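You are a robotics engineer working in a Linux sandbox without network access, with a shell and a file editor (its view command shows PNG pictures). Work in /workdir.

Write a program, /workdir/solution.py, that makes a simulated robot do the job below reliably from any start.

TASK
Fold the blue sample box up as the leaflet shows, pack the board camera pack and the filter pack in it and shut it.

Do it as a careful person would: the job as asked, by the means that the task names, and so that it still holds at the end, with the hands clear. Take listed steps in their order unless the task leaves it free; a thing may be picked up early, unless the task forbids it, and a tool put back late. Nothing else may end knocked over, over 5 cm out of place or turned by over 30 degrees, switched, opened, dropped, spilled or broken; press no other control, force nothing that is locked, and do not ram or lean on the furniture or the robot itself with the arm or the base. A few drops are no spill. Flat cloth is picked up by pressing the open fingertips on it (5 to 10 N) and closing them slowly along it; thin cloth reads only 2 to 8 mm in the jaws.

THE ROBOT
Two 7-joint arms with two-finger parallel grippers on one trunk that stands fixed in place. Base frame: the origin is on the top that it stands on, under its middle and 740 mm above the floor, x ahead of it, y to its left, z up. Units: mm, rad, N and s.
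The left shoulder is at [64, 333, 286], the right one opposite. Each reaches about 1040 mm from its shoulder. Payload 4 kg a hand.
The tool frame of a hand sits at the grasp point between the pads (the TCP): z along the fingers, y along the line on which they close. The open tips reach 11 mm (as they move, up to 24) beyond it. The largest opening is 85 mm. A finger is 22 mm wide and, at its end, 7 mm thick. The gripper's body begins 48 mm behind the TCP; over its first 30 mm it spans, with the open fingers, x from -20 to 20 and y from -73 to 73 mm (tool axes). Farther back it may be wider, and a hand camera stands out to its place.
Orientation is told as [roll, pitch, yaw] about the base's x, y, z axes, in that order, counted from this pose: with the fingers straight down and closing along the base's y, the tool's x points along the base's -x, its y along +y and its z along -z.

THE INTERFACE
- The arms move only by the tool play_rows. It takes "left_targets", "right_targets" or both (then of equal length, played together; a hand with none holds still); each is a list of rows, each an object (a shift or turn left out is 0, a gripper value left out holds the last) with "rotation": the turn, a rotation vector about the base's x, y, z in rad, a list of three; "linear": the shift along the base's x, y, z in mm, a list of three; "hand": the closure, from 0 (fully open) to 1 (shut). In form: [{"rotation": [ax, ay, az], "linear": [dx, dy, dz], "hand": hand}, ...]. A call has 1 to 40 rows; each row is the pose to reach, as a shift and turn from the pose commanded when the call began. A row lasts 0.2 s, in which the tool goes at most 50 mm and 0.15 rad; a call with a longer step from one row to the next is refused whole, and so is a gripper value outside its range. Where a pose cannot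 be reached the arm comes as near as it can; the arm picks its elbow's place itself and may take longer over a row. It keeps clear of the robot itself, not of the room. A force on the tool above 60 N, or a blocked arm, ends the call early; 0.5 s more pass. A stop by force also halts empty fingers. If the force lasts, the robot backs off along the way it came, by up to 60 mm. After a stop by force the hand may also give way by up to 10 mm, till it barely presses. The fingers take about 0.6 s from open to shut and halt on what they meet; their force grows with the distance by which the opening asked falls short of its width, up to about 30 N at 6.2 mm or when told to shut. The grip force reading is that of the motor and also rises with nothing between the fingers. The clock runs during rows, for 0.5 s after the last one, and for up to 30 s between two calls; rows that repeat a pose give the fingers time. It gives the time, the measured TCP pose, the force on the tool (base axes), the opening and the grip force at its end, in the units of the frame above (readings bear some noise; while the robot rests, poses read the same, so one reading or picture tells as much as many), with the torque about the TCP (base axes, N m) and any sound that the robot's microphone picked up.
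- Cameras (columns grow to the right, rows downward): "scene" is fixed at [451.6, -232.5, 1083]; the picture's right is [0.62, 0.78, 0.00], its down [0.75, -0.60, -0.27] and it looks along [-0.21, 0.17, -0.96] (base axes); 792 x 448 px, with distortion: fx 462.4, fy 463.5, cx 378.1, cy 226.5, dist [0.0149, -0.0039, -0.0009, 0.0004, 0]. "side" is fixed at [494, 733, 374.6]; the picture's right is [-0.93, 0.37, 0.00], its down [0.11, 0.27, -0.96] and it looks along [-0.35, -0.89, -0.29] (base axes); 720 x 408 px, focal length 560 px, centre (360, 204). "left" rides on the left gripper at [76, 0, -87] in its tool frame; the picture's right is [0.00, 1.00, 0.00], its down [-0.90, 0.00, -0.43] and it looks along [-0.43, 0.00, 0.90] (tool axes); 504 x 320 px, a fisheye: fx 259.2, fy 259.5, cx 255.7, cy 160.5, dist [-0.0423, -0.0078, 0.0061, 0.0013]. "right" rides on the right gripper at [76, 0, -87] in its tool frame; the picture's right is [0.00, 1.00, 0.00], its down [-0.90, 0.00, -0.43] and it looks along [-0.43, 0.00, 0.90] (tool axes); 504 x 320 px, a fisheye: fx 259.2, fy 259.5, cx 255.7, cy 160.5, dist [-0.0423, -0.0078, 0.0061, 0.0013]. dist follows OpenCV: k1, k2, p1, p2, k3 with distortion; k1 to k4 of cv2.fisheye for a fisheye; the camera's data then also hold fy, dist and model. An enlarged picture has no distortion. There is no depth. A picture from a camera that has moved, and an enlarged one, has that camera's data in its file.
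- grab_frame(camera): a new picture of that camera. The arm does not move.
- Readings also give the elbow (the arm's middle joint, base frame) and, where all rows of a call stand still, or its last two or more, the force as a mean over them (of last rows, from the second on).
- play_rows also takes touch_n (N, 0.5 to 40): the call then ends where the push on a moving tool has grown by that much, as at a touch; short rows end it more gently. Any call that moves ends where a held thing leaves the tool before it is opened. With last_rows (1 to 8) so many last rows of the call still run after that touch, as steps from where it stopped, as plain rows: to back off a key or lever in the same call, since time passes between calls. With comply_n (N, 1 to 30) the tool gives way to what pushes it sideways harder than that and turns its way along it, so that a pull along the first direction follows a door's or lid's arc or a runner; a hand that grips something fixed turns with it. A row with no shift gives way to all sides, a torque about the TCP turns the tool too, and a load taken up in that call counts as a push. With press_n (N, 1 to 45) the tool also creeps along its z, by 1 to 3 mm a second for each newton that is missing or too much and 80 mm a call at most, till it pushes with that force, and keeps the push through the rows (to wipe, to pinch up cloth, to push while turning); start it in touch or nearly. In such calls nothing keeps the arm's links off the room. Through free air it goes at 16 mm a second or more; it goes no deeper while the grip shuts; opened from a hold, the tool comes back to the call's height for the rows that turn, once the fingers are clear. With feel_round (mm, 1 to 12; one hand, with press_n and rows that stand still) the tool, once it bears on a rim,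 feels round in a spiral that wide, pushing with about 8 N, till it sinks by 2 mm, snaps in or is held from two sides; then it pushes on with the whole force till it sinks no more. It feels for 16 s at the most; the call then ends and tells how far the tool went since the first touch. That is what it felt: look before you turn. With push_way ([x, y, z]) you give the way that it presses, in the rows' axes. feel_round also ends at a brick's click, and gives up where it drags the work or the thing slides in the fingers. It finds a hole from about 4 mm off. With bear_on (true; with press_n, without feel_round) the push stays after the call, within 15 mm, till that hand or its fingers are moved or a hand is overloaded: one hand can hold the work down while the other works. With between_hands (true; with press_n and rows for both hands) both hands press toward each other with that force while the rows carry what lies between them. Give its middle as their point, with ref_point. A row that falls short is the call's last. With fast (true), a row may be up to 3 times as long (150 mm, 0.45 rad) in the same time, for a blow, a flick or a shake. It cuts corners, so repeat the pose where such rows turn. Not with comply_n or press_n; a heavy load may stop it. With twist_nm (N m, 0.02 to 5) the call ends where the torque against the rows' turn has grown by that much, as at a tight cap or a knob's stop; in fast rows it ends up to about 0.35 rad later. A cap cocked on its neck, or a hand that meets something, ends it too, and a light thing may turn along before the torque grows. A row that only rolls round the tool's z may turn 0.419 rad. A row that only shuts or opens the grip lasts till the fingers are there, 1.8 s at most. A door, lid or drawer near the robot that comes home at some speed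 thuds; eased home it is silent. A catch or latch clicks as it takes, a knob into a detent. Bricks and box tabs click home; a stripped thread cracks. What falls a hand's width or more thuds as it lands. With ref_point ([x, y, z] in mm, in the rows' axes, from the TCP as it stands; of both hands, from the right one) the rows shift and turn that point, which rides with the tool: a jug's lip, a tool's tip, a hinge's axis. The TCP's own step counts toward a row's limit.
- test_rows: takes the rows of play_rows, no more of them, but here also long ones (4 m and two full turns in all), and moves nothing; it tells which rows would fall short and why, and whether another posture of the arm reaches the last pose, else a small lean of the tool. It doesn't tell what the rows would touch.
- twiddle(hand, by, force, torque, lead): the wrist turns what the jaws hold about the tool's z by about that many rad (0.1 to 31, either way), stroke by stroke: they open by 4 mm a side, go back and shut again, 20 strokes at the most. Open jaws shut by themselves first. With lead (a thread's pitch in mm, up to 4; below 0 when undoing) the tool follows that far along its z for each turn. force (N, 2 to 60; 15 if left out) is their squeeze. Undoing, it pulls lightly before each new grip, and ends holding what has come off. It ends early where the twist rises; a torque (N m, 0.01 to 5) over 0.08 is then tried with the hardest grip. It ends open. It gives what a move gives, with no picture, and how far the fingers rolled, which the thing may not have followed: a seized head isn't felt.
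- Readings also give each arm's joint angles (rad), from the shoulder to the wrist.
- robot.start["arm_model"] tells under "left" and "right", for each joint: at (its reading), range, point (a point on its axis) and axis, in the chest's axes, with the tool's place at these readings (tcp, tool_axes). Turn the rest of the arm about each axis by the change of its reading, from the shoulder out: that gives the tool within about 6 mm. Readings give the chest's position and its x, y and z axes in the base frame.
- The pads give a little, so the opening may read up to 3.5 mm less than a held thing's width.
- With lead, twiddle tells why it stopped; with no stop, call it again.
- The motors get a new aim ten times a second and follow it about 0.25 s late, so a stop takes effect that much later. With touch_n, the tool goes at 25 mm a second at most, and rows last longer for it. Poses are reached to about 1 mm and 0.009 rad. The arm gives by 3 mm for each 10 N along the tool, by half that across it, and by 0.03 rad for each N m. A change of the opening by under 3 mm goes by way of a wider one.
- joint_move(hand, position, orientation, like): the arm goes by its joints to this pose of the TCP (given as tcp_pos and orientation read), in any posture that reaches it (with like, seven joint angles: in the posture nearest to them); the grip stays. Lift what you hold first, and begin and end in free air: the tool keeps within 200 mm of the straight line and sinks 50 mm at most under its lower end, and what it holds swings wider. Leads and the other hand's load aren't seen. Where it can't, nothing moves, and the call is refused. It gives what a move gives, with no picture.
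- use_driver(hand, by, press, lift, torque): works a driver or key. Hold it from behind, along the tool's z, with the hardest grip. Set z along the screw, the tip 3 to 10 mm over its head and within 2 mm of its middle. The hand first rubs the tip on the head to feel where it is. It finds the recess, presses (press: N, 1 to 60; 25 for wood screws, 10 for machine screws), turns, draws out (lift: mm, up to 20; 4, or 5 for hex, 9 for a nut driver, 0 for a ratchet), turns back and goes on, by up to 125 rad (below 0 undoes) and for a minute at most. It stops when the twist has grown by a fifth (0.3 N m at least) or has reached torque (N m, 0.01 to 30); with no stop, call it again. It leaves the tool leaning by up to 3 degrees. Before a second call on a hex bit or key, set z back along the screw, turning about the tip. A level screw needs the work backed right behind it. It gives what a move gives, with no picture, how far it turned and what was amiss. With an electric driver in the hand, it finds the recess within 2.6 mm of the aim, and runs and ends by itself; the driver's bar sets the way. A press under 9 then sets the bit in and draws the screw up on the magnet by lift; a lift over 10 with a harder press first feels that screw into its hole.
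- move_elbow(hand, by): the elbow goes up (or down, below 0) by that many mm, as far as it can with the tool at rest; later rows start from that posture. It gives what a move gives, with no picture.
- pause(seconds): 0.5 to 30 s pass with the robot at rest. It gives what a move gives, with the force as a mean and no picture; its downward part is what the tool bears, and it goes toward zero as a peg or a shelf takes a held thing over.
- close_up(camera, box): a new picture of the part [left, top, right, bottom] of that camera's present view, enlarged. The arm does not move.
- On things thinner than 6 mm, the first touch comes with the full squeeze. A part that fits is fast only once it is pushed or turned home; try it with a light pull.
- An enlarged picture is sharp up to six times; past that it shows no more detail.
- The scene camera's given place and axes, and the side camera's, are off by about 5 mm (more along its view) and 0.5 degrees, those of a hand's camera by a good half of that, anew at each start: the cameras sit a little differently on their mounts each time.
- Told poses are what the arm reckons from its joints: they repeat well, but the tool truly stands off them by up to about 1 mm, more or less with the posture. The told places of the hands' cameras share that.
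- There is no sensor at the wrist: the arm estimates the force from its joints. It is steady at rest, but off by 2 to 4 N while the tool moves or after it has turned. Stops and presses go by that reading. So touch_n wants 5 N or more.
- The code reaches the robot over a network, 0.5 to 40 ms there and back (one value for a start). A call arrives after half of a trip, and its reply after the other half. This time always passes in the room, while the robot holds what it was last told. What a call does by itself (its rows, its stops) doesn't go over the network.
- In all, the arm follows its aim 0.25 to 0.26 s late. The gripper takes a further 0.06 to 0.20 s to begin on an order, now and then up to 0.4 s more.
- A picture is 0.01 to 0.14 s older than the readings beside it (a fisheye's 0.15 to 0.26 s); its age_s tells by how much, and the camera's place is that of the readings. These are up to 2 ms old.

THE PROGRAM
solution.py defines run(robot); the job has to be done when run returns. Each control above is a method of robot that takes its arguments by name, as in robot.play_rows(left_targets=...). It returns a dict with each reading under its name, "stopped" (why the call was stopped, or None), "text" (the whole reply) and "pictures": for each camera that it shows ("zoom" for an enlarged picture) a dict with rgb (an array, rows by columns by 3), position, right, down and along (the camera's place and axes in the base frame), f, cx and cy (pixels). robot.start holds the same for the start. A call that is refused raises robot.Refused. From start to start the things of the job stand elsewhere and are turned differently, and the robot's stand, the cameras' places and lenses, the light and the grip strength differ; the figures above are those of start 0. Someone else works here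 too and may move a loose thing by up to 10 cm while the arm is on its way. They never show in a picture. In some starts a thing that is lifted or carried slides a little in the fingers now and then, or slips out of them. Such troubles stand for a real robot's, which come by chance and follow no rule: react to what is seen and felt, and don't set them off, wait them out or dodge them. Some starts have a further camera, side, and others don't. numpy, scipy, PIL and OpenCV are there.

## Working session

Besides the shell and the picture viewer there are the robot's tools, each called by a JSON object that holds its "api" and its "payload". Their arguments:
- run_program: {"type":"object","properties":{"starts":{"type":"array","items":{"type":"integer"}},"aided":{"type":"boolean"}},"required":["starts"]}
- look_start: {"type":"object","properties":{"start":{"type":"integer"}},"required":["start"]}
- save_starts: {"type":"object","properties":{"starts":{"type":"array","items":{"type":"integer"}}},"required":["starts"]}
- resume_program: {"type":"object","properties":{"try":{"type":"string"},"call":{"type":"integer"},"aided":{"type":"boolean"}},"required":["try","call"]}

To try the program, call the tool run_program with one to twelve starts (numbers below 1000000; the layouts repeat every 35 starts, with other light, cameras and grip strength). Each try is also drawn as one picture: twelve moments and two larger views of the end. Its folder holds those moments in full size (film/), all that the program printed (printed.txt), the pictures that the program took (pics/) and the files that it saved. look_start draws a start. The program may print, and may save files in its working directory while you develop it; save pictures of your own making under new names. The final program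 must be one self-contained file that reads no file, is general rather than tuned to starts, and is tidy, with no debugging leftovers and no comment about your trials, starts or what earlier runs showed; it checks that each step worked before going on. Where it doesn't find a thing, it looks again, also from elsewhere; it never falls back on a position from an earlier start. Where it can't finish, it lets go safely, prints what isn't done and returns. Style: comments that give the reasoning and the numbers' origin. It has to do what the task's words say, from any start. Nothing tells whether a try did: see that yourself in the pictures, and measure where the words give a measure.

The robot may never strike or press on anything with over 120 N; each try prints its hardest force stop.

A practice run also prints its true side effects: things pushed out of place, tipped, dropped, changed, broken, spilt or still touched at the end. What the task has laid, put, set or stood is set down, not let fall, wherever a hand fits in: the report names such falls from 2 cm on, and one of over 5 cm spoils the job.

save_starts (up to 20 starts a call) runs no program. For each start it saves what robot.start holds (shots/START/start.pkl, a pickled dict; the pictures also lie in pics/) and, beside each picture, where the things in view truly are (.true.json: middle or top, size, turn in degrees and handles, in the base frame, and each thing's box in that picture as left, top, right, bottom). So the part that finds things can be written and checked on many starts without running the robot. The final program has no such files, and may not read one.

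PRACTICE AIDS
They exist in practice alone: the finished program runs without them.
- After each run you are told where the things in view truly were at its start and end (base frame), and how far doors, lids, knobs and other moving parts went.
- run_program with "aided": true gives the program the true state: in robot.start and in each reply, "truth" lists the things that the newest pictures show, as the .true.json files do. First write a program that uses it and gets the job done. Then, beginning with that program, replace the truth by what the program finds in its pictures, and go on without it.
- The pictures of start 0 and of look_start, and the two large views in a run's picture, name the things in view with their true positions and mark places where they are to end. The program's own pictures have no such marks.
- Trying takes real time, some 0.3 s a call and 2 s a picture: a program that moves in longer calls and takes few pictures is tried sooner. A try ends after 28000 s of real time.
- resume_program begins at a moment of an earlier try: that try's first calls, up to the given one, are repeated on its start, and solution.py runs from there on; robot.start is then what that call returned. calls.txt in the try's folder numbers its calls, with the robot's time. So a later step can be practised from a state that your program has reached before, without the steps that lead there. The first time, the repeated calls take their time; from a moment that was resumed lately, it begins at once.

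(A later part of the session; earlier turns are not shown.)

{"api": "run_program", "payload": {"starts": [0,31,2,23,1,3,4,6,7,8,9,10], "aided": true}}

```text
start 0: the program ran to its end; ended at 815 s after 416 calls; force stops 0; side effects: none; picture: runs/052_start0/film.png
truly, at the start (base frame, mm): blue sample box middle [169.0, -107.0, 2.0], turned 96.0 degrees; board camera pack middle [215.0, -410.0, 10.0], turned -5.0 degrees; blue sample box inside top [165.0, -108.0, 3.0], turned 96.0 degrees; filter pack middle [93.0, 232.0, 9.0], turned -19.0 degrees; blue sample box front wall middle [253.0, -99.0, 2.0], turned to 0.0 degrees (shut 90.0, open 0.0); blue sample box right front ear middle [240.0, 9.0, 2.0], turned to -0.0 degrees (shut 90.0, open 0.0); blue sample box left front ear middle [262.0, -207.0, 2.0], turned to -0.0 degrees (shut 90.0, open 0.0); blue sample box right outer wall middle [157.0, 11.0, 2.0], turned to -0.0 degrees (shut 90.0, open 0.0); blue sample box left outer wall middle [181.0, -226.0, 2.0], turned to -0.0 degrees (shut 90.0, open 0.0); blue sample box right wall top middle [153.0, 45.0, 2.0], turned to 0.0 degrees (shut 90.0, open 0.0); blue sample box left wall top middle [184.0, -260.0, 2.0], turned to 0.0 degrees (shut 90.0, open 0.0); blue sample box right inner wall middle [150.0, 78.0, 2.0], turned to 0.0 degrees (shut 90.0, open 0.0); blue sample box left inner wall middle [188.0, -293.0, 2.0], turned to 0.0 degrees (shut 90.0, open 0.0); blue sample box back wall middle [85.0, -116.0, 2.0], turned to -0.0 degrees (shut 90.0, open 0.0); blue sample box right back ear middle [75.0, -8.0, 2.0], turned to 0.0 degrees (shut 90.0, open 0.0); blue sample box left back ear middle [97.0, -224.0, 2.0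], turned to 0.0 degrees (shut 90.0, open 0.0)
truly, at the end (base frame, mm): blue sample box middle [268.0, 40.0, 2.0], turned 91.0 degrees; board camera pack middle [261.0, 87.0, 13.0], turned 2.0 degrees; blue sample box inside top [264.0, 40.0, 3.0], turned 91.0 degrees; filter pack middle [265.0, 22.0, 12.0], turned 1.0 degrees; blue sample box right wall top middle [267.0, 125.0, 63.0], turned to 80.9 degrees (shut 90.0, open 0.0); blue sample box right front ear middle [298.0, 126.0, 31.0], turned to 89.5 degrees (shut 90.0, open 0.0); blue sample box right outer wall middle [267.0, 129.0, 32.0], turned to 89.6 degrees (shut 90.0, open 0.0); blue sample box right inner wall middle [267.0, 122.0, 34.0], turned to 98.3 degrees (shut 90.0, open 0.0); blue sample box right lid wing middle [267.0, 116.0, 38.0], turned to 92.2 degrees (shut 90.0, open 0.0); blue sample box right back ear middle [238.0, 125.0, 30.0], turned to 89.5 degrees (shut 90.0, open 0.0); blue sample box left wall top middle [269.0, -45.0, 63.0], turned to 81.2 degrees (shut 90.0, open 0.0); blue sample box lid middle [268.0, 40.0, 60.0], turned to 91.2 degrees (shut 90.0, open 0.0); blue sample box front wall middle [323.0, 41.0, 32.0], turned to 89.1 degrees (shut 90.0, open 0.0); blue sample box left front ear middle [300.0, -45.0, 31.0], turned to 89.5 degrees (shut 90.0, open 0.0); blue sample box tuck flap middle [320.0, 41.0, 31.0], turned to 88.4 degrees (shut 90.0, open 0.0); blue sample box left outer wall middle [269.0, -48.0, 32.0], turned to 89.6 degrees (shut 90.0, open 0.0)
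truly, parts that move: blue sample box front wall turns from 90 (shut) to 0 (open) degrees: 0 at the start, -8.9 to 146.6 on the way, 89.1 at the end; blue sample box right front ear turns from 90 (shut) to 0 (open) degrees: -0 at the start, -23.1 to 148.1 on the way, 89.5 at the end; blue sample box left front ear turns from 90 (shut) to 0 (open) degrees: -0 at the start, -23.1 to 147.6 on the way, 89.5 at the end; blue sample box right outer wall turns from 90 (shut) to 0 (open) degrees: -0 at the start, -0.2 to 90.4 on the way, 89.6 at the end; blue sample box left outer wall turns from 90 (shut) to 0 (open) degrees: -0 at the start, -0.5 to 90.3 on the way, 89.6 at the end; blue sample box right wall top turns from 90 (shut) to 0 (open) degrees: 0 at the start, -0.1 to 93.1 on the way, 80.9 at the end; blue sample box left wall top turns from 90 (shut) to 0 (open) degrees: 0 at the start, -0.2 to 96.1 on the way, 81.2 at the end; blue sample box right inner wall turns from 90 (shut) to 0 (open) degrees: 0 at the start, -0.1 to 109.9 on the way, 98.3 at the end

start 31: the program ran to its end; ended at 1106 s after 542 calls; force stops 0; side effects: none; picture: runs/052_start31/film.png
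truly, at the start (base frame, mm): blue sample box middle [31.0, 161.0, 2.0], turned -72.0 degrees; board camera pack middle [157.0, 450.0, 10.0], turned -127.0 degrees; blue sample box inside top [34.0, 162.0, 3.0], turned -72.0 degrees; filter pack middle [-3.0, -113.0, 9.0], turned -123.0 degrees; leaflet middle [423.0, 115.0, 133.0], turned -86.0 degrees; blue sample box right lid wing middle [221.0, 118.0, 2.0], turned to 0.0 degrees (shut 90.0, open 0.0); blue sample box tuck flap middle [265.0, 236.0, 2.0], turned to -0.0 degrees (shut 90.0, open 0.0); blue sample box right back ear middle [143.0, 83.0, 2.0], turned to 0.0 degrees (shut 90.0, open 0.0); blue sample box lid middle [190.0, 212.0, 2.0], turned to -0.0 degrees (shut 90.0, open 0.0); blue sample box right inner wall middle [87.0, -16.0, 2.0], turned to 0.0 degrees (shut 90.0, open 0.0); blue sample box right wall top middle [77.0, 16.0, 2.0], turned to 0.0 degrees (shut 90.0, open 0.0); blue sample box back wall middle [111.0, 187.0, 2.0], turned to -0.0 degrees (shut 90.0, open 0.0); blue sample box right outer wall middle [67.0, 48.0, 2.0], turned to -0.0 degrees (shut 90.0, open 0.0); blue sample box left lid wing middle [160.0, 307.0, 2.0], turned to 0.0 degrees (shut 90.0, open 0.0)
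truly, at the end (base frame, mm): blue sample box middle [268.0, 34.0, 2.0], turned 90.0 degrees; board camera pack middle [259.0, 85.0, 13.0], turned -176.0 degrees; blue sample box inside top [264.0, 34.0, 3.0], turned 90.0 degrees; filter pack middle [262.0, 17.0, 12.0], turned 0.0 degrees; leaflet middle [453.0, 120.0, 133.0], turned -86.0 degrees; blue sample box right wall top middle [268.0, 120.0, 63.0], turned to 83.8 degrees (shut 90.0, open 0.0); blue sample box right front ear middle [298.0, 120.0, 31.0], turned to 89.5 degrees (shut 90.0, open 0.0); blue sample box right lid wing middle [271.0, 110.0, 52.0], turned to 93.4 degrees (shut 90.0, open 0.0); blue sample box right outer wall middle [268.0, 123.0, 32.0], turned to 89.6 degrees (shut 90.0, open 0.0); blue sample box right inner wall middle [268.0, 116.0, 33.0], turned to 95.5 degrees (shut 90.0, open 0.0); blue sample box right back ear middle [238.0, 120.0, 30.0], turned to 89.5 degrees (shut 90.0, open 0.0); blue sample box left wall top middle [268.0, -51.0, 63.0], turned to 81.7 degrees (shut 90.0, open 0.0); blue sample box tuck flap middle [318.0, 35.0, 58.0], turned to 100.5 degrees (shut 90.0, open 0.0); blue sample box left front ear middle [298.0, -51.0, 31.0], turned to 89.5 degrees (shut 90.0, open 0.0); blue sample box lid middle [266.0, 34.0, 74.0], turned to 76.4 degrees (shut 90.0, open 0.0); blue sample box left outer wall middle [268.0, -54.0, 32.0], turned to 89.6 degrees (shut 90.0, open 0.0)
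truly, parts that move: blue sample box right lid wing turns from 90 (shut) to 0 (open) degrees: 0 at the start, 0 to 159.2 on the way, 93.4 at the end; blue sample box tuck flap turns from 90 (shut) to 0 (open) degrees: -0 at the start, -0 to 110.9 on the way, 100.5 at the end; blue sample box right back ear turns from 90 (shut) to 0 (open) degrees: 0 at the start, -43 to 140 on the way, 89.5 at the end; blue sample box lid turns from 90 (shut) to 0 (open) degrees: -0 at the start, -2.2 to 76.8 on the way, 76.4 at the end; blue sample box right inner wall turns from 90 (shut) to 0 (open) degrees: 0 at the start, -0.3 to 98.8 on the way, 95.5 at the end; blue sample box right wall top turns from 90 (shut) to 0 (open) degrees: 0 at the start, -0.2 to 92.4 on the way, 83.8 at the end; blue sample box back wall turns from 90 (shut) to 0 (open) degrees: -0 at the start, -0.1 to 152.2 on the way, 91.2 at the end; blue sample box right outer wall turns from 90 (shut) to 0 (open) degrees: -0 at the start, -0.3 to 90.4 on the way, 89.6 at the end

start 2: the program ran to its end; ended at 1067 s after 530 calls; force stops 0; side effects: none; picture: runs/052_start2/film.png
truly, at the start (base frame, mm): blue sample box middle [41.0, 155.0, 2.0], turned -90.0 degrees; board camera pack middle [130.0, 540.0, 10.0], turned -53.0 degrees; blue sample box inside top [45.0, 155.0, 3.0], turned -90.0 degrees; filter pack middle [107.0, -147.0, 9.0], turned -130.0 degrees; leaflet middle [466.0, 82.0, 133.0], turned -95.0 degrees; blue sample box tuck flap middle [288.0, 155.0, 2.0], turned to -0.0 degrees (shut 90.0, open 0.0); blue sample box right lid wing middle [209.0, 56.0, 2.0], turned to 0.0 degrees (shut 90.0, open 0.0); blue sample box lid middle [209.0, 155.0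, 2.0], turned to -0.0 degrees (shut 90.0, open 0.0); blue sample box right back ear middle [124.0, 46.0, 2.0], turned to 0.0 degrees (shut 90.0, open 0.0); blue sample box back wall middle [126.0, 155.0, 2.0], turned to -0.0 degrees (shut 90.0, open 0.0); blue sample box left lid wing middle [209.0, 254.0, 2.0], turned to 0.0 degrees (shut 90.0, open 0.0); blue sample box right wall top middle [41.0, 2.0, 2.0], turned to 0.0 degrees (shut 90.0, open 0.0); blue sample box right outer wall middle [41.0, 36.0, 2.0], turned to -0.0 degrees (shut 90.0, open 0.0); blue sample box right inner wall middle [41.0, -31.0, 2.0], turned to 0.0 degrees (shut 90.0, open 0.0); blue sample box left back ear middle [124.0, 264.0, 2.0], turned to 0.0 degrees (shut 90.0, open 0.0)
truly, at the end (base frame, mm): blue sample box middle [265.0, 36.0, 2.0], turned 89.0 degrees; board camera pack middle [263.0, 88.0, 13.0], turned -177.0 degrees; blue sample box inside top [261.0, 36.0, 3.0], turned 89.0 degrees; filter pack middle [260.0, 21.0, 12.0], turned 179.0 degrees; blue sample box right wall top middle [267.0, 121.0, 63.0], turned to 83.1 degrees (shut 90.0, open 0.0); blue sample box right front ear middle [297.0, 121.0, 31.0], turned to 89.5 degrees (shut 90.0, open 0.0); blue sample box right lid wing middle [270.0, 111.0, 52.0], turned to 94.4 degrees (shut 90.0, open 0.0); blue sample box right outer wall middle [267.0, 125.0, 32.0], turned to 89.6 degrees (shut 90.0, open 0.0); blue sample box right inner wall middle [267.0, 118.0, 33.0], turned to 96.1 degrees (shut 90.0, open 0.0); blue sample box right back ear middle [237.0, 122.0, 30.0], turned to 89.5 degrees (shut 90.0, open 0.0); leaflet middle [467.0, 82.0, 133.0], turned -95.0 degrees; blue sample box left wall top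 middle [264.0, -49.0, 63.0], turned to 81.4 degrees (shut 90.0, open 0.0); blue sample box tuck flap middle [316.0, 35.0, 58.0], turned to 100.3 degrees (shut 90.0, open 0.0); blue sample box lid middle [264.0, 36.0, 74.0], turned to 76.4 degrees (shut 90.0, open 0.0); blue sample box left front ear middle [295.0, -49.0, 31.0], turned to 89.5 degrees (shut 90.0, open 0.0); blue sample box left outer wall middle [264.0, -52.0, 32.0], turned to 89.6 degrees (shut 90.0, open 0.0)
truly, parts that move: blue sample box tuck flap turns from 90 (shut) to 0 (open) degrees: -0 at the start, -0 to 110.1 on the way, 100.3 at the end; blue sample box right lid wing turns from 90 (shut) to 0 (open) degrees: 0 at the start, 0 to 160.3 on the way, 94.4 at the end; blue sample box lid turns from 90 (shut) to 0 (open) degrees: -0 at the start, -2.4 to 77.5 on the way, 76.4 at the end; blue sample box right back ear turns from 90 (shut) to 0 (open) degrees: 0 at the start, -35.7 to 140.5 on the way, 89.5 at the end; blue sample box back wall turns from 90 (shut) to 0 (open) degrees: -0 at the start, -0 to 150.4 on the way, 91.2 at the end; blue sample box left lid wing turns from 90 (shut) to 0 (open) degrees: 0 at the start, -0.1 to 161 on the way, 94.5 at the end; blue sample box right wall top turns from 90 (shut) to 0 (open) degrees: 0 at the start, -0.2 to 92.3 on the way, 83.1 at the end; blue sample box right outer wall turns from 90 (shut) to 0 (open) degrees: -0 at the start, -0.6 to 90.4 on the way, 89.6 at the end

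start 23: the program ran to its end; ended at 283 s after 140 calls; force stops 0; side effects: none; picture: runs/052_start23/film.png
truly, at the start (base frame, mm): blue sample box middle [87.0, -174.0, 2.0], turned -93.0 degrees; board camera pack middle [134.0, 143.0, 10.0], turned -48.0 degrees; blue sample box inside top [91.0, -175.0, 3.0], turned -93.0 degrees; filter pack middle [241.0, -419.0, 9.0], turned 104.0 degrees; leaflet middle [495.0, -66.0, 133.0], turned -90.0 degrees; blue sample box right lid wing middle [250.0, -282.0, 2.0], turned to 0.0 degrees (shut 90.0, open 0.0); blue sample box tuck flap middle [334.0, -187.0, 2.0], turned to -0.0 degrees (shut 90.0, open 0.0); blue sample box right back ear middle [165.0, -287.0, 2.0], turned to 0.0 degrees (shut 90.0, open 0.0); blue sample box lid middle [255.0, -183.0, 2.0], turned to -0.0 degrees (shut 90.0, open 0.0); blue sample box left lid wing middle [260.0, -83.0, 2.0], turned to 0.0 degrees (shut 90.0, open 0.0)
truly, at the end (base frame, mm): blue sample box middle [59.0, 78.0, 2.0], turned 65.0 degrees; board camera pack middle [249.0, 372.0, 10.0], turned 0.0 degrees; blue sample box inside top [56.0, 80.0, 3.0], turned 65.0 degrees; filter pack middle [241.0, -419.0, 9.0], turned 104.0 degrees; blue sample box left back ear middle [-61.0, 14.0, 2.0], turned to 0.9 degrees (shut 90.0, open 0.0); blue sample box left lid wing middle [-134.0, 58.0, 1.0], turned to 0.5 degrees (shut 90.0, open 0.0); blue sample box back wall middle [-18.0, 113.0, 2.0], turned to -0.2 degrees (shut 90.0, open 0.0); blue sample box lid middle [-93.0, 148.0, 1.0], turned to -0.5 degrees (shut 90.0, open 0.0); blue sample box left outer wall middle [10.0, -30.0, 2.0], turned to 0.8 degrees (shut 90.0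, open 0.0); blue sample box tuck flap middle [-165.0, 181.0, 0.0], turned to -0.4 degrees (shut 90.0, open 0.0); blue sample box left wall top middle [-4.0, -61.0, 2.0], turned to 0.0 degrees (shut 90.0, open 0.0); blue sample box right lid wing middle [-52.0, 238.0, 2.0], turned to 0.8 degrees (shut 90.0, open 0.0); blue sample box left inner wall middle [-18.0, -91.0, 3.0], turned to 0.0 degrees (shut 90.0, open 0.0); blue sample box right back ear middle [29.0, 212.0, 3.0], turned to 0.8 degrees (shut 90.0, open 0.0); blue sample box left front ear middle [90.0, -55.0, 2.0], turned to 0.9 degrees (shut 90.0, open 0.0); blue sample box front wall middle [136.0, 43.0, 2.0], turned to 0.2 degrees (shut 90.0, open 0.0)
truly, parts that move: blue sample box right lid wing turns from 90 (shut) to 0 (open) degrees: 0 at the start, 0 to 0.8 on the way, 0.8 at the end; blue sample box tuck flap turns from 90 (shut) to 0 (open) degrees: -0 at the start, -0.4 to 0.9 on the way, -0.4 at the end; blue sample box right back ear turns from 90 (shut) to 0 (open) degrees: 0 at the start, 0 to 0.9 on the way, 0.8 at the end; blue sample box lid turns from 90 (shut) to 0 (open) degrees: -0 at the start, -1.9 to 0.1 on the way, -0.5 at the end; blue sample box left lid wing turns from 90 (shut) to 0 (open) degrees: 0 at the start, 0 to 0.5 on the way, 0.5 at the end; blue sample box right inner wall turns from 90 (shut) to 0 (open) degrees: 0 at the start, 0 to 0.1 on the way, 0 at the end; blue sample box right wall top turns from 90 (shut) to 0 (open) degrees: 0 at the start, 0 to 0.9 on the way, 0.2 at the end; blue sample box right outer wall turns from 90 (shut) to 0 (open) degrees: -0 at the start, -0 to 0.1 on the way, -0 at the end

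start 1: the program ran to its end; ended at 587 s after 299 calls; force stops 0; side effects: none; picture: runs/052_start1/film.png
truly, at the start (base frame, mm): blue sample box middle [246.0, -209.0, 2.0], turned 82.0 degrees; board camera pack middle [184.0, -546.0, 10.0], turned 66.0 degrees; blue sample box inside top [242.0, -209.0, 3.0], turned 82.0 degrees; filter pack middle [288.0, 59.0, 9.0], turned 60.0 degrees; blue sample box right inner wall middle [272.0, -25.0, 2.0], turned to 0.0 degrees (shut 90.0, open 0.0); blue sample box right front ear middle [344.0, -113.0, 2.0], turned to -0.0 degrees (shut 90.0, open 0.0); blue sample box right wall top middle [267.0, -58.0, 2.0], turned to 0.0 degrees (shut 90.0, open 0.0); blue sample box right outer wall middle [263.0, -92.0, 2.0], turned to -0.0 degrees (shut 90.0, open 0.0); blue sample box right back ear middle [179.0, -90.0, 2.0], turned to 0.0 degrees (shut 90.0, open 0.0); blue sample box front wall middle [330.0, -221.0, 2.0], turned to 0.0 degrees (shut 90.0, open 0.0); blue sample box back wall middle [162.0, -198.0, 2.0], turned to -0.0 degrees (shut 90.0, open 0.0); blue sample box right lid wing middle [94.0, -88.0, 2.0], turned to 0.0 degrees (shut 90.0, open 0.0); blue sample box left front ear middle [313.0, -329.0, 2.0], turned to -0.0 degrees (shut 90.0, open 0.0); blue sample box lid middle [80.0, -186.0, 2.0], turned to -0.0 degrees (shut 90.0, open 0.0); blue sample box left outer wall middle [230.0, -327.0, 2.0], turned to -0.0 degrees (shut 90.0, open 0.0)
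truly, at the end (base frame, mm): blue sample box middle [249.0, 0.0, 2.0], turned 90.0 degrees; board camera pack middle [184.0, -546.0, 10.0], turned 66.0 degrees; blue sample box inside top [245.0, 0.0, 3.0], turned 90.0 degrees; filter pack middle [247.0, 371.0, 9.0], turned 0.0 degrees; blue sample box left inner wall middle [250.0, -186.0, 2.0], turned to 0.1 degrees (shut 90.0, open 0.0); blue sample box left wall top middle [250.0, -153.0, 2.0], turned to -0.2 degrees (shut 90.0, open 0.0); blue sample box right lid wing middle [185.0, 100.0, 115.0], turned to 1.3 degrees (shut 90.0, open 0.0); blue sample box left lid wing middle [185.0, -99.0, 115.0], turned to 1.1 degrees (shut 90.0, open 0.0); blue sample box right wall top middle [249.0, 86.0, 64.0], turned to 70.2 degrees (shut 90.0, open 0.0); blue sample box left outer wall middle [249.0, -119.0, 2.0], turned to 0.3 degrees (shut 90.0, open 0.0); blue sample box right front ear middle [280.0, 85.0, 31.0], turned to 89.5 degrees (shut 90.0, open 0.0); blue sample box left front ear middle [280.0, -86.0, 31.0], turned to 86.5 degrees (shut 90.0, open 0.0); blue sample box right outer wall middle [249.0, 89.0, 32.0], turned to 89.6 degrees (shut 90.0, open 0.0); blue sample box right inner wall middle [249.0, 80.0, 35.0], turned to 105.2 degrees (shut 90.0, open 0.0); blue sample box left back ear middle [216.0, -88.0, 33.0], turned to 82.3 degrees (shut 90.0, open 0.0); blue sample box right back ear middle [216.0, 85.0, 33.0], turned to 89.4 degrees (shut 90.0, open 0.0)
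truly, parts that move: blue sample box right inner wall turns from 90 (shut) to 0 (open) degrees: 0 at the start, -0.1 to 108.6 on the way, 105.2 at the end; blue sample box right front ear turns from 90 (shut) to 0 (open) degrees: -0 at the start, -23.1 to 148.6 on the way, 89.5 at the end; blue sample box right wall top turns from 90 (shut) to 0 (open) degrees: 0 at the start, -0.1 to 94.1 on the way, 70.2 at the end; blue sample box right outer wall turns from 90 (shut) to 0 (open) degrees: -0 at the start, -0.3 to 90.3 on the way, 89.6 at the end; blue sample box right back ear turns from 90 (shut) to 0 (open) degrees: 0 at the start, -43.6 to 143.6 on the way, 89.4 at the end; blue sample box front wall turns from 90 (shut) to 0 (open) degrees: 0 at the start, -8.7 to 146.6 on the way, 89.8 at the end; blue sample box back wall turns from 90 (shut) to 0 (open) degrees: -0 at the start, -0 to 152.4 on the way, 84.4 at the end; blue sample box right lid wing turns from 90 (shut) to 0 (open) degrees: 0 at the start, 0 to 5.4 on the way, 1.3 at the end

start 3: the program ran to its end; ended at 755 s after 378 calls; force stops 0; side effects: none; picture: runs/052_start3/film.png
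truly, at the start (base frame, mm): blue sample box middle [255.0, -78.0, 2.0], turned 108.0 degrees; board camera pack middle [253.0, -407.0, 10.0], turned -130.0 degrees; blue sample box inside top [251.0, -79.0, 3.0], turned 108.0 degrees; filter pack middle [290.0, 231.0, 9.0], turned -64.0 degrees; blue sample box right front ear middle [301.0, 51.0, 2.0], turned to -0.0 degrees (shut 90.0, open 0.0); blue sample box front wall middle [335.0, -53.0, 2.0], turned to 0.0 degrees (shut 90.0, open 0.0); blue sample box left inner wall middle [312.0, -255.0, 2.0], turned to 0.0 degrees (shut 90.0, open 0.0); blue sample box right outer wall middle [219.0, 35.0, 2.0], turned to -0.0 degrees (shut 90.0, open 0.0); blue sample box left front ear middle [367.0, -156.0, 2.0], turned to -0.0 degrees (shut 90.0, open 0.0); blue sample box right wall top middle [208.0, 67.0, 2.0], turned to 0.0 degrees (shut 90.0, open 0.0); blue sample box right inner wall middle [198.0, 99.0, 2.0], turned to 0.0 degrees (shut 90.0, open 0.0); blue sample box left wall top middle [301.0, -224.0, 2.0], turned to 0.0 degrees (shut 90.0, open 0.0); blue sample box left outer wall middle [291.0, -192.0, 2.0], turned to -0.0 degrees (shut 90.0, open 0.0); blue sample box right back ear middle [143.0, 0.0, 2.0], turned to 0.0 degrees (shut 90.0, open 0.0); blue sample box back wall middle [174.0, -104.0, 2.0], turned to -0.0 degrees (shut 90.0, open 0.0); blue sample box left back ear middle [209.0, -207.0, 2.0], turned to 0.0 degrees (shut 90.0, open 0.0)
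truly, at the end (base frame, mm): blue sample box middle [267.0, 39.0, 2.0], turned 90.0 degrees; board camera pack middle [261.0, 87.0, 13.0], turned -177.0 degrees; blue sample box inside top [263.0, 39.0, 3.0], turned 90.0 degrees; filter pack middle [261.0, 22.0, 12.0], turned 0.0 degrees; blue sample box right wall top middle [267.0, 124.0, 63.0], turned to 80.9 degrees (shut 90.0, open 0.0); blue sample box right front ear middle [297.0, 124.0, 31.0], turned to 89.5 degrees (shut 90.0, open 0.0); blue sample box right outer wall middle [267.0, 128.0, 32.0], turned to 89.6 degrees (shut 90.0, open 0.0); blue sample box right inner wall middle [267.0, 120.0, 34.0], turned to 98.3 degrees (shut 90.0, open 0.0); blue sample box right lid wing middle [265.0, 115.0, 38.0], turned to 92.0 degrees (shut 90.0, open 0.0); blue sample box right back ear middle [237.0, 124.0, 30.0], turned to 89.5 degrees (shut 90.0, open 0.0); blue sample box left wall top middle [266.0, -46.0, 63.0], turned to 81.1 degrees (shut 90.0, open 0.0); blue sample box lid middle [266.0, 39.0, 60.0], turned to 91.9 degrees (shut 90.0, open 0.0); blue sample box left front ear middle [296.0, -46.0, 31.0], turned to 89.5 degrees (shut 90.0, open 0.0); blue sample box left outer wall middle [266.0, -49.0, 32.0], turned to 89.6 degrees (shut 90.0, open 0.0); blue sample box front wall middle [321.0, 39.0, 32.0], turned to 89.7 degrees (shut 90.0, open 0.0); blue sample box tuck flap middle [318.0, 39.0, 31.0], turned to 87.6 degrees (shut 90.0, open 0.0)
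truly, parts that move: blue sample box right front ear turns from 90 (shut) to 0 (open) degrees: -0 at the start, -22.6 to 148.4 on the way, 89.5 at the end; blue sample box front wall turns from 90 (shut) to 0 (open) degrees: 0 at the start, -8.7 to 146.5 on the way, 89.7 at the end; blue sample box left inner wall turns from 90 (shut) to 0 (open) degrees: 0 at the start, 0 to 100.3 on the way, 98.1 at the end; blue sample box right outer wall turns from 90 (shut) to 0 (open) degrees: -0 at the start, -0.4 to 90.4 on the way, 89.6 at the end; blue sample box left front ear turns from 90 (shut) to 0 (open) degrees: -0 at the start, -22.6 to 147.3 on the way, 89.5 at the end; blue sample box right wall top turns from 90 (shut) to 0 (open) degrees: 0 at the start, -0.1 to 92.8 on the way, 80.9 at the end; blue sample box right inner wall turns from 90 (shut) to 0 (open) degrees: 0 at the start, -0.1 to 107.4 on the way, 98.3 at the end; blue sample box left wall top turns from 90 (shut) to 0 (open) degrees: 0 at the start, -0.3 to 98.6 on the way, 81.1 at the end

start 4: the program ran to its end; ended at 953 s after 466 calls; force stops 0; side effects: none; picture: runs/052_start4/film.png
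truly, at the start (base frame, mm): blue sample box middle [184.0, 39.0, 2.0], turned 61.0 degrees; board camera pack middle [287.0, -353.0, 10.0], turned 63.0 degrees; blue sample box inside top [181.0, 41.0, 3.0], turned 61.0 degrees; filter pack middle [280.0, 334.0, 9.0], turned -78.0 degrees; blue sample box right inner wall middle [274.0, 202.0, 2.0], turned to 0.0 degrees (shut 90.0, open 0.0); blue sample box right wall top middle [258.0, 173.0, 2.0], turned to 0.0 degrees (shut 90.0, open 0.0); blue sample box right front ear middle [309.0, 95.0, 2.0], turned to -0.0 degrees (shut 90.0, open 0.0); blue sample box right outer wall middle [241.0, 144.0, 2.0], turned to -0.0 degrees (shut 90.0, open 0.0); blue sample box front wall middle [258.0, -1.0, 2.0], turned to 0.0 degrees (shut 90.0, open 0.0); blue sample box left front ear middle [205.0, -96.0, 2.0], turned to -0.0 degrees (shut 90.0, open 0.0); blue sample box right back ear middle [163.0, 174.0, 2.0], turned to 0.0 degrees (shut 90.0, open 0.0)
truly, at the end (base frame, mm): blue sample box middle [266.0, 35.0, 2.0], turned 90.0 degrees; board camera pack middle [260.0, 87.0, 13.0], turned 1.0 degrees; blue sample box inside top [262.0, 35.0, 3.0], turned 90.0 degrees; filter pack middle [260.0, 19.0, 12.0], turned -1.0 degrees; blue sample box right wall top middle [266.0, 120.0, 63.0], turned to 83.2 degrees (shut 90.0, open 0.0); blue sample box right front ear middle [297.0, 120.0, 31.0], turned to 89.5 degrees (shut 90.0, open 0.0); blue sample box right lid wing middle [270.0, 110.0, 52.0], turned to 93.6 degrees (shut 90.0, open 0.0); blue sample box right outer wall middle [266.0, 123.0, 32.0], turned to 89.6 degrees (shut 90.0, open 0.0); blue sample box right inner wall middle [266.0, 116.0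, 33.0], turned to 96.1 degrees (shut 90.0, open 0.0); blue sample box right back ear middle [237.0, 120.0, 30.0], turned to 89.5 degrees (shut 90.0, open 0.0); blue sample box left wall top middle [265.0, -50.0, 63.0], turned to 83.4 degrees (shut 90.0, open 0.0); blue sample box tuck flap middle [316.0, 35.0, 58.0], turned to 100.6 degrees (shut 90.0, open 0.0); blue sample box lid middle [264.0, 35.0, 74.0], turned to 76.3 degrees (shut 90.0, open 0.0); blue sample box left front ear middle [295.0, -50.0, 31.0], turned to 89.5 degrees (shut 90.0, open 0.0); blue sample box left outer wall middle [265.0, -54.0, 32.0], turned to 89.6 degrees (shut 90.0, open 0.0); blue sample box left lid wing middle [269.0, -41.0, 52.0], turned to 92.8 degrees (shut 90.0, open 0.0)
truly, parts that move: blue sample box right inner wall turns from 90 (shut) to 0 (open) degrees: 0 at the start, 0 to 99.9 on the way, 96.1 at the end; blue sample box right wall top turns from 90 (shut) to 0 (open) degrees: 0 at the start, -0.1 to 92.3 on the way, 83.2 at the end; blue sample box right front ear turns from 90 (shut) to 0 (open) degrees: -0 at the start, -25.2 to 149.1 on the way, 89.5 at the end; blue sample box right outer wall turns from 90 (shut) to 0 (open) degrees: -0 at the start, -0.4 to 90.4 on the way, 89.6 at the end; blue sample box front wall turns from 90 (shut) to 0 (open) degrees: 0 at the start, -9 to 147.4 on the way, 89.6 at the end; blue sample box left front ear turns from 90 (shut) to 0 (open) degrees: -0 at the start, -25.2 to 148.5 on the way, 89.5 at the end; blue sample box right back ear turns from 90 (shut) to 0 (open) degrees: 0 at the start, -36.5 to 142.4 on the way, 89.5 at the end; blue sample box right lid wing turns from 90 (shut) to 0 (open) degrees: 0 at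 the start, -0.2 to 159.7 on the way, 93.6 at the end

start 6: the program ran to its end; ended at 997 s after 503 calls; force stops 0; side effects: none; picture: runs/052_start6/film.png
truly, at the start (base frame, mm): blue sample box middle [192.0, 81.0, 2.0], turned 113.0 degrees; board camera pack middle [175.0, -230.0, 10.0], turned -21.0 degrees; blue sample box inside top [189.0, 79.0, 3.0], turned 113.0 degrees; filter pack middle [216.0, 314.0, 9.0], turned -22.0 degrees; blue sample box left front ear middle [312.0, 14.0, 2.0], turned to -0.0 degrees (shut 90.0, open 0.0); blue sample box left inner wall middle [266.0, -90.0, 2.0], turned to 0.0 degrees (shut 90.0, open 0.0); blue sample box left wall top middle [253.0, -60.0, 2.0], turned to 0.0 degrees (shut 90.0, open 0.0); blue sample box left outer wall middle [239.0, -29.0, 2.0], turned to -0.0 degrees (shut 90.0, open 0.0); blue sample box right front ear middle [226.0, 213.0, 2.0], turned to -0.0 degrees (shut 90.0, open 0.0); blue sample box front wall middle [270.0, 114.0, 2.0], turned to 0.0 degrees (shut 90.0, open 0.0); blue sample box left back ear middle [159.0, -52.0, 2.0], turned to 0.0 degrees (shut 90.0, open 0.0); blue sample box right wall top middle [132.0, 221.0, 2.0], turned to 0.0 degrees (shut 90.0, open 0.0); blue sample box right outer wall middle [145.0, 190.0, 2.0], turned to -0.0 degrees (shut 90.0, open 0.0); blue sample box right inner wall middle [119.0, 251.0, 2.0], turned to 0.0 degrees (shut 90.0, open 0.0); blue sample box back wall middle [115.0, 47.0, 2.0], turned to -0.0 degrees (shut 90.0, open 0.0)
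truly, at the end (base frame, mm): blue sample box middle [267.0, 36.0, 2.0], turned 90.0 degrees; board camera pack middle [261.0, 84.0, 13.0], turned 180.0 degrees; blue sample box inside top [263.0, 36.0, 3.0], turned 90.0 degrees; filter pack middle [262.0, 20.0, 12.0], turned 0.0 degrees; blue sample box right wall top middle [267.0, 121.0, 63.0], turned to 82.9 degrees (shut 90.0, open 0.0); blue sample box right front ear middle [298.0, 121.0, 31.0], turned to 89.5 degrees (shut 90.0, open 0.0); blue sample box right lid wing middle [271.0, 111.0, 52.0], turned to 94.6 degrees (shut 90.0, open 0.0); blue sample box right outer wall middle [267.0, 125.0, 32.0], turned to 89.6 degrees (shut 90.0, open 0.0); blue sample box right inner wall middle [267.0, 118.0, 33.0], turned to 96.3 degrees (shut 90.0, open 0.0); blue sample box right back ear middle [238.0, 121.0, 30.0], turned to 89.5 degrees (shut 90.0, open 0.0); blue sample box left wall top middle [267.0, -49.0, 63.0], turned to 81.3 degrees (shut 90.0, open 0.0); blue sample box tuck flap middle [317.0, 36.0, 58.0], turned to 100.4 degrees (shut 90.0, open 0.0); blue sample box lid middle [266.0, 36.0, 74.0], turned to 76.5 degrees (shut 90.0, open 0.0); blue sample box left front ear middle [297.0, -49.0, 31.0], turned to 89.5 degrees (shut 90.0, open 0.0); blue sample box left outer wall middle [267.0, -52.0, 32.0], turned to 89.6 degrees (shut 90.0, open 0.0); blue sample box left lid wing middle [270.0, -39.0, 52.0], turned to 93.6 degrees (shut 90.0, open 0.0)
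truly, parts that move: blue sample box left front ear turns from 90 (shut) to 0 (open) degrees: -0 at the start, -21.1 to 149.6 on the way, 89.5 at the end; blue sample box left inner wall turns from 90 (shut) to 0 (open) degrees: 0 at the start, -0.1 to 109.2 on the way, 98 at the end; blue sample box left wall top turns from 90 (shut) to 0 (open) degrees: 0 at the start, -0.3 to 97.2 on the way, 81.3 at the end; blue sample box left outer wall turns from 90 (shut) to 0 (open) degrees: -0 at the start, -1.1 to 90.4 on the way, 89.6 at the end; blue sample box right front ear turns from 90 (shut) to 0 (open) degrees: -0 at the start, -21.1 to 147.6 on the way, 89.5 at the end; blue sample box front wall turns from 90 (shut) to 0 (open) degrees: 0 at the start, -9 to 145.9 on the way, 89.5 at the end; blue sample box left back ear turns from 90 (shut) to 0 (open) degrees: 0 at the start, -38.6 to 143.9 on the way, 89.5 at the end; blue sample box right wall top turns from 90 (shut) to 0 (open) degrees: 0 at the start, 0 to 90.3 on the way, 82.9 at the end

start 7: the program ran to its end; ended at 901 s after 437 calls; force stops 0; side effects: none; picture: runs/052_start7/film.png
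truly, at the start (base frame, mm): blue sample box middle [235.0, -133.0, 2.0], turned 77.0 degrees; board camera pack middle [159.0, -620.0, 10.0], turned 148.0 degrees; blue sample box inside top [231.0, -132.0, 3.0], turned 77.0 degrees; filter pack middle [151.0, 235.0, 9.0], turned -88.0 degrees; blue sample box right front ear middle [341.0, -46.0, 2.0], turned to -0.0 degrees (shut 90.0, open 0.0); blue sample box front wall middle [317.0, -152.0, 2.0], turned to 0.0 degrees (shut 90.0, open 0.0); blue sample box right wall top middle [270.0, 16.0, 2.0], turned to 0.0 degrees (shut 90.0, open 0.0); blue sample box right outer wall middle [262.0, -17.0, 2.0], turned to -0.0 degrees (shut 90.0, open 0.0); blue sample box right inner wall middle [277.0, 48.0, 2.0], turned to 0.0 degrees (shut 90.0, open 0.0); blue sample box left front ear middle [291.0, -258.0, 2.0], turned to -0.0 degrees (shut 90.0, open 0.0)
truly, at the end (base frame, mm): blue sample box middle [266.0, 35.0, 2.0], turned 90.0 degrees; board camera pack middle [263.0, 87.0, 13.0], turned 179.0 degrees; blue sample box inside top [262.0, 35.0, 3.0], turned 90.0 degrees; filter pack middle [260.0, 18.0, 12.0], turned 0.0 degrees; blue sample box right wall top middle [266.0, 120.0, 63.0], turned to 82.9 degrees (shut 90.0, open 0.0); blue sample box right front ear middle [297.0, 119.0, 31.0], turned to 89.5 degrees (shut 90.0, open 0.0); blue sample box right lid wing middle [270.0, 111.0, 52.0], turned to 92.1 degrees (shut 90.0, open 0.0); blue sample box right outer wall middle [266.0, 123.0, 32.0], turned to 89.6 degrees (shut 90.0, open 0.0); blue sample box right inner wall middle [266.0, 116.0, 33.0], turned to 96.3 degrees (shut 90.0, open 0.0); blue sample box right back ear middle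 [237.0, 120.0, 30.0], turned to 89.5 degrees (shut 90.0, open 0.0); blue sample box left wall top middle [265.0, -51.0, 63.0], turned to 84.4 degrees (shut 90.0, open 0.0); blue sample box tuck flap middle [316.0, 34.0, 58.0], turned to 100.6 degrees (shut 90.0, open 0.0); blue sample box left front ear middle [296.0, -51.0, 31.0], turned to 89.5 degrees (shut 90.0, open 0.0); blue sample box lid middle [264.0, 35.0, 74.0], turned to 76.3 degrees (shut 90.0, open 0.0); blue sample box left outer wall middle [265.0, -54.0, 32.0], turned to 89.6 degrees (shut 90.0, open 0.0); blue sample box left lid wing middle [269.0, -41.0, 52.0], turned to 93.2 degrees (shut 90.0, open 0.0)
truly, parts that move: blue sample box right front ear turns from 90 (shut) to 0 (open) degrees: -0 at the start, -20.9 to 148.4 on the way, 89.5 at the end; blue sample box front wall turns from 90 (shut) to 0 (open) degrees: 0 at the start, -8.9 to 145.8 on the way, 89.5 at the end; blue sample box right wall top turns from 90 (shut) to 0 (open) degrees: 0 at the start, 0 to 92.2 on the way, 82.9 at the end; blue sample box right outer wall turns from 90 (shut) to 0 (open) degrees: -0 at the start, -0.2 to 90.5 on the way, 89.6 at the end; blue sample box right inner wall turns from 90 (shut) to 0 (open) degrees: 0 at the start, 0 to 99 on the way, 96.3 at the end; blue sample box left front ear turns from 90 (shut) to 0 (open) degrees: -0 at the start, -20.9 to 148.4 on the way, 89.5 at the end; blue sample box left inner wall turns from 90 (shut) to 0 (open) degrees: 0 at the start, 0 to 100.1 on the way, 94.9 at the end; blue sample box left wall top turns from 90 (shut) to 0 (open) degrees: 0 at the start, -0.3 to 98.2 on the way, 84.4 at the end

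start 8: the program ran to its end; ended at 185 s after 83 calls; force stops 0; side effects: none; picture: runs/052_start8/film.png
truly, at the start (base frame, mm): blue sample box middle [253.0, 19.0, 2.0], turned 62.0 degrees; board camera pack middle [267.0, -218.0, 10.0], turned 63.0 degrees; blue sample box inside top [250.0, 20.0, 3.0], turned 62.0 degrees; filter pack middle [159.0, 387.0, 9.0], turned -75.0 degrees; blue sample box front wall middle [328.0, -21.0, 2.0], turned to 0.0 degrees (shut 90.0, open 0.0); blue sample box right front ear middle [378.0, 76.0, 2.0], turned to -0.0 degrees (shut 90.0, open 0.0); blue sample box left front ear middle [276.0, -116.0, 2.0], turned to -0.0 degrees (shut 90.0, open 0.0); blue sample box right inner wall middle [341.0, 183.0, 2.0], turned to 0.0 degrees (shut 90.0, open 0.0); blue sample box right outer wall middle [309.0, 124.0, 2.0], turned to -0.0 degrees (shut 90.0, open 0.0); blue sample box right wall top middle [325.0, 154.0, 2.0], turned to 0.0 degrees (shut 90.0, open 0.0); blue sample box left outer wall middle [197.0, -87.0, 2.0], turned to -0.0 degrees (shut 90.0, open 0.0); blue sample box left wall top middle [181.0, -116.0, 2.0], turned to 0.0 degrees (shut 90.0, open 0.0)
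truly, at the end (base frame, mm): blue sample box middle [253.0, 19.0, 2.0], turned 62.0 degrees; board camera pack middle [249.0, -372.0, 10.0], turned 0.0 degrees; blue sample box inside top [250.0, 20.0, 3.0], turned 62.0 degrees; filter pack middle [159.0, 387.0, 9.0], turned -75.0 degrees; blue sample box right inner wall middle [341.0, 183.0, 2.0], turned to 0.0 degrees (shut 90.0, open 0.0); blue sample box right wall top middle [325.0, 154.0, 2.0], turned to 0.0 degrees (shut 90.0, open 0.0); blue sample box right back ear middle [231.0, 154.0, 2.0], turned to 0.0 degrees (shut 90.0, open 0.0); blue sample box right outer wall middle [309.0, 124.0, 2.0], turned to -0.0 degrees (shut 90.0, open 0.0); blue sample box left front ear middle [276.0, -116.0, 2.0], turned to -0.0 degrees (shut 90.0, open 0.0); blue sample box right lid wing middle [152.0, 185.0, 2.0], turned to 0.0 degrees (shut 90.0, open 0.0); blue sample box left inner wall middle [166.0, -146.0, 2.0], turned to 0.0 degrees (shut 90.0, open 0.0); blue sample box right front ear middle [378.0, 76.0, 2.0], turned to -0.0 degrees (shut 90.0, open 0.0); blue sample box left wall top middle [181.0, -116.0, 2.0], turned to 0.0 degrees (shut 90.0, open 0.0); blue sample box left outer wall middle [197.0, -87.0, 2.0], turned to -0.0 degrees (shut 90.0, open 0.0)
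truly, parts that move: blue sample box front wall turns from 90 (shut) to 0 (open) degrees: 0 at the start, 0 to 0 on the way, 0 at the end; blue sample box right front ear turns from 90 (shut) to 0 (open) degrees: -0 at the start, -0 to -0 on the way, -0 at the end; blue sample box left front ear turns from 90 (shut) to 0 (open) degrees: -0 at the start, -0 to -0 on the way, -0 at the end; blue sample box right inner wall turns from 90 (shut) to 0 (open) degrees: 0 at the start, 0 to 0 on the way, 0 at the end; blue sample box right outer wall turns from 90 (shut) to 0 (open) degrees: -0 at the start, -0 to -0 on the way, -0 at the end; blue sample box right wall top turns from 90 (shut) to 0 (open) degrees: 0 at the start, 0 to 0 on the way, 0 at the end; blue sample box left outer wall turns from 90 (shut) to 0 (open) degrees: -0 at the start, -0 to -0 on the way, -0 at the end; blue sample box left wall top turns from 90 (shut) to 0 (open) degrees: 0 at the start, 0 to 0 on the way, 0 at the end

start 9: the program ran to its end; ended at 951 s after 476 calls; force stops 0; side effects: none; picture: runs/052_start9/film.png
truly, at the start (base frame, mm): blue sample box middle [306.0, -145.0, 2.0], turned 93.0 degrees; board camera pack middle [205.0, -430.0, 10.0], turned 144.0 degrees; blue sample box inside top [302.0, -146.0, 3.0], turned 93.0 degrees; filter pack middle [268.0, 149.0, 9.0], turned -35.0 degrees; blue sample box right front ear middle [384.0, -33.0, 2.0], turned to -0.0 degrees (shut 90.0, open 0.0); blue sample box right outer wall middle [300.0, -27.0, 2.0], turned to -0.0 degrees (shut 90.0, open 0.0); blue sample box front wall middle [390.0, -142.0, 2.0], turned to 0.0 degrees (shut 90.0, open 0.0); blue sample box right wall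 top middle [299.0, 7.0, 2.0], turned to 0.0 degrees (shut 90.0, open 0.0); blue sample box right inner wall middle [297.0, 41.0, 2.0], turned to 0.0 degrees (shut 90.0, open 0.0); blue sample box right back ear middle [218.0, -41.0, 2.0], turned to 0.0 degrees (shut 90.0, open 0.0); blue sample box back wall middle [221.0, -149.0, 2.0], turned to -0.0 degrees (shut 90.0, open 0.0); blue sample box left front ear middle [394.0, -250.0, 2.0], turned to -0.0 degrees (shut 90.0, open 0.0); blue sample box left outer wall middle [311.0, -264.0, 2.0], turned to -0.0 degrees (shut 90.0, open 0.0); blue sample box right lid wing middle [134.0, -54.0, 2.0], turned to 0.0 degrees (shut 90.0, open 0.0); blue sample box left back ear middle [228.0, -258.0, 2.0], turned to 0.0 degrees (shut 90.0, open 0.0); blue sample box left wall top middle [313.0, -298.0, 2.0], turned to 0.0 degrees (shut 90.0, open 0.0)
truly, at the end (base frame, mm): blue sample box middle [267.0, 38.0, 2.0], turned 90.0 degrees; board camera pack middle [262.0, 90.0, 13.0], turned -180.0 degrees; blue sample box inside top [263.0, 38.0, 3.0], turned 90.0 degrees; filter pack middle [262.0, 22.0, 12.0], turned 0.0 degrees; blue sample box right wall top middle [267.0, 123.0, 63.0], turned to 83.2 degrees (shut 90.0, open 0.0); blue sample box right front ear middle [298.0, 123.0, 31.0], turned to 89.5 degrees (shut 90.0, open 0.0); blue sample box right lid wing middle [271.0, 113.0, 52.0], turned to 93.6 degrees (shut 90.0, open 0.0); blue sample box right outer wall middle [267.0, 126.0, 32.0], turned to 89.6 degrees (shut 90.0, open 0.0); blue sample box right inner wall middle [267.0, 119.0, 33.0], turned to 96.1 degrees (shut 90.0, open 0.0); blue sample box right back ear middle [238.0, 123.0, 30.0],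 turned to 89.5 degrees (shut 90.0, open 0.0); blue sample box left wall top middle [267.0, -48.0, 63.0], turned to 81.8 degrees (shut 90.0, open 0.0); blue sample box tuck flap middle [317.0, 37.0, 58.0], turned to 100.4 degrees (shut 90.0, open 0.0); blue sample box lid middle [265.0, 38.0, 74.0], turned to 76.3 degrees (shut 90.0, open 0.0); blue sample box left front ear middle [297.0, -48.0, 31.0], turned to 89.5 degrees (shut 90.0, open 0.0); blue sample box left outer wall middle [267.0, -51.0, 32.0], turned to 89.6 degrees (shut 90.0, open 0.0); blue sample box left lid wing middle [270.0, -38.0, 52.0], turned to 93.4 degrees (shut 90.0, open 0.0)
truly, parts that move: blue sample box right front ear turns from 90 (shut) to 0 (open) degrees: -0 at the start, -21.2 to 146.7 on the way, 89.5 at the end; blue sample box right outer wall turns from 90 (shut) to 0 (open) degrees: -0 at the start, -0.2 to 90.4 on the way, 89.6 at the end; blue sample box front wall turns from 90 (shut) to 0 (open) degrees: 0 at the start, -9.4 to 145.9 on the way, 89.1 at the end; blue sample box right wall top turns from 90 (shut) to 0 (open) degrees: 0 at the start, 0 to 93.5 on the way, 83.2 at the end; blue sample box right inner wall turns from 90 (shut) to 0 (open) degrees: 0 at the start, 0 to 99.5 on the way, 96.1 at the end; blue sample box right back ear turns from 90 (shut) to 0 (open) degrees: 0 at the start, -41.5 to 141.5 on the way, 89.5 at the end; blue sample box back wall turns from 90 (shut) to 0 (open) degrees: -0 at the start, -0 to 151.8 on the way, 91.2 at the end; blue sample box left front ear turns from 90 (shut) to 0 (open) degrees: -0 at the start, -21.2 to 148.5 on the way, 89.5 at the end

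start 10: the program ran to its end; ended at 825 s after 416 calls; force stops 0; side effects: none; picture: runs/052_start10/film.png
truly, at the start (base frame, mm): blue sample box middle [231.0, -135.0, 2.0], turned 84.0 degrees; board camera pack middle [307.0, -521.0, 10.0], turned 63.0 degrees; blue sample box inside top [227.0, -135.0, 3.0], turned 84.0 degrees; filter pack middle [101.0, 206.0, 9.0], turned 88.0 degrees; blue sample box right front ear middle [325.0, -36.0, 2.0], turned to -0.0 degrees (shut 90.0, open 0.0); blue sample box front wall middle [315.0, -144.0, 2.0], turned to 0.0 degrees (shut 90.0, open 0.0); blue sample box right outer wall middle [243.0, -17.0, 2.0], turned to -0.0 degrees (shut 90.0, open 0.0); blue sample box right wall top middle [247.0, 17.0, 2.0], turned to 0.0 degrees (shut 90.0, open 0.0); blue sample box right inner wall middle [250.0, 50.0, 2.0], turned to 0.0 degrees (shut 90.0, open 0.0); blue sample box left front ear middle [303.0, -252.0, 2.0], turned to -0.0 degrees (shut 90.0, open 0.0); blue sample box right back ear middle [160.0, -19.0, 2.0], turned to 0.0 degrees (shut 90.0, open 0.0); blue sample box back wall middle [147.0, -127.0, 2.0], turned to -0.0 degrees (shut 90.0, open 0.0); blue sample box left outer wall middle [219.0, -254.0, 2.0], turned to -0.0 degrees (shut 90.0, open 0.0); blue sample box left wall top middle [216.0, -287.0, 2.0], turned to 0.0 degrees (shut 90.0, open 0.0); blue sample box left back ear middle [138.0, -235.0, 2.0], turned to 0.0 degrees (shut 90.0, open 0.0); blue sample box right lid wing middle [74.0, -19.0, 2.0], turned to 0.0 degrees (shut 90.0, open 0.0)
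truly, at the end (base frame, mm): blue sample box middle [265.0, 39.0, 2.0], turned 90.0 degrees; board camera pack middle [261.0, 87.0, 13.0], turned 1.0 degrees; blue sample box inside top [261.0, 39.0, 3.0], turned 90.0 degrees; filter pack middle [259.0, 22.0, 12.0], turned 180.0 degrees; blue sample box right wall top middle [266.0, 124.0, 63.0], turned to 82.8 degrees (shut 90.0, open 0.0); blue sample box right front ear middle [296.0, 124.0, 31.0], turned to 89.5 degrees (shut 90.0, open 0.0); blue sample box right outer wall middle [266.0, 127.0, 32.0], turned to 89.6 degrees (shut 90.0, open 0.0); blue sample box right inner wall middle [265.0, 120.0, 33.0], turned to 96.5 degrees (shut 90.0, open 0.0); blue sample box right lid wing middle [265.0, 115.0, 38.0], turned to 92.7 degrees (shut 90.0, open 0.0); blue sample box right back ear middle [236.0, 124.0, 30.0], turned to 89.5 degrees (shut 90.0, open 0.0); blue sample box left wall top middle [265.0, -46.0, 63.0], turned to 82.6 degrees (shut 90.0, open 0.0); blue sample box lid middle [265.0, 39.0, 60.0], turned to 91.0 degrees (shut 90.0, open 0.0); blue sample box left front ear middle [296.0, -46.0, 31.0], turned to 89.5 degrees (shut 90.0, open 0.0); blue sample box left outer wall middle [265.0, -50.0, 32.0], turned to 89.6 degrees (shut 90.0, open 0.0); blue sample box front wall middle [320.0, 39.0, 32.0], turned to 89.1 degrees (shut 90.0, open 0.0); blue sample box tuck flap middle [317.0, 39.0, 31.0], turned to 88.6 degrees (shut 90.0, open 0.0)
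truly, parts that move: blue sample box right front ear turns from 90 (shut) to 0 (open) degrees: -0 at the start, -21.2 to 147.9 on the way, 89.5 at the end; blue sample box front wall turns from 90 (shut) to 0 (open) degrees: 0 at the start, -8.5 to 145.9 on the way, 89.1 at the end; blue sample box right outer wall turns from 90 (shut) to 0 (open) degrees: -0 at the start, -0.3 to 90.4 on the way, 89.6 at the end; blue sample box right wall top turns from 90 (shut) to 0 (open) degrees: 0 at the start, 0 to 97.8 on the way, 82.8 at the end; blue sample box right inner wall turns from 90 (shut) to 0 (open) degrees: 0 at the start, 0 to 109.7 on the way, 96.5 at the end; blue sample box left front ear turns from 90 (shut) to 0 (open) degrees: -0 at the start, -21.2 to 149.5 on the way, 89.5 at the end; blue sample box right back ear turns from 90 (shut) to 0 (open) degrees: 0 at the start, -45.2 to 145.2 on the way, 89.5 at the end; blue sample box back wall turns from 90 (shut) to 0 (open) degrees: -0 at the start, -0 to 152.8 on the way, 86.9 at the end
```

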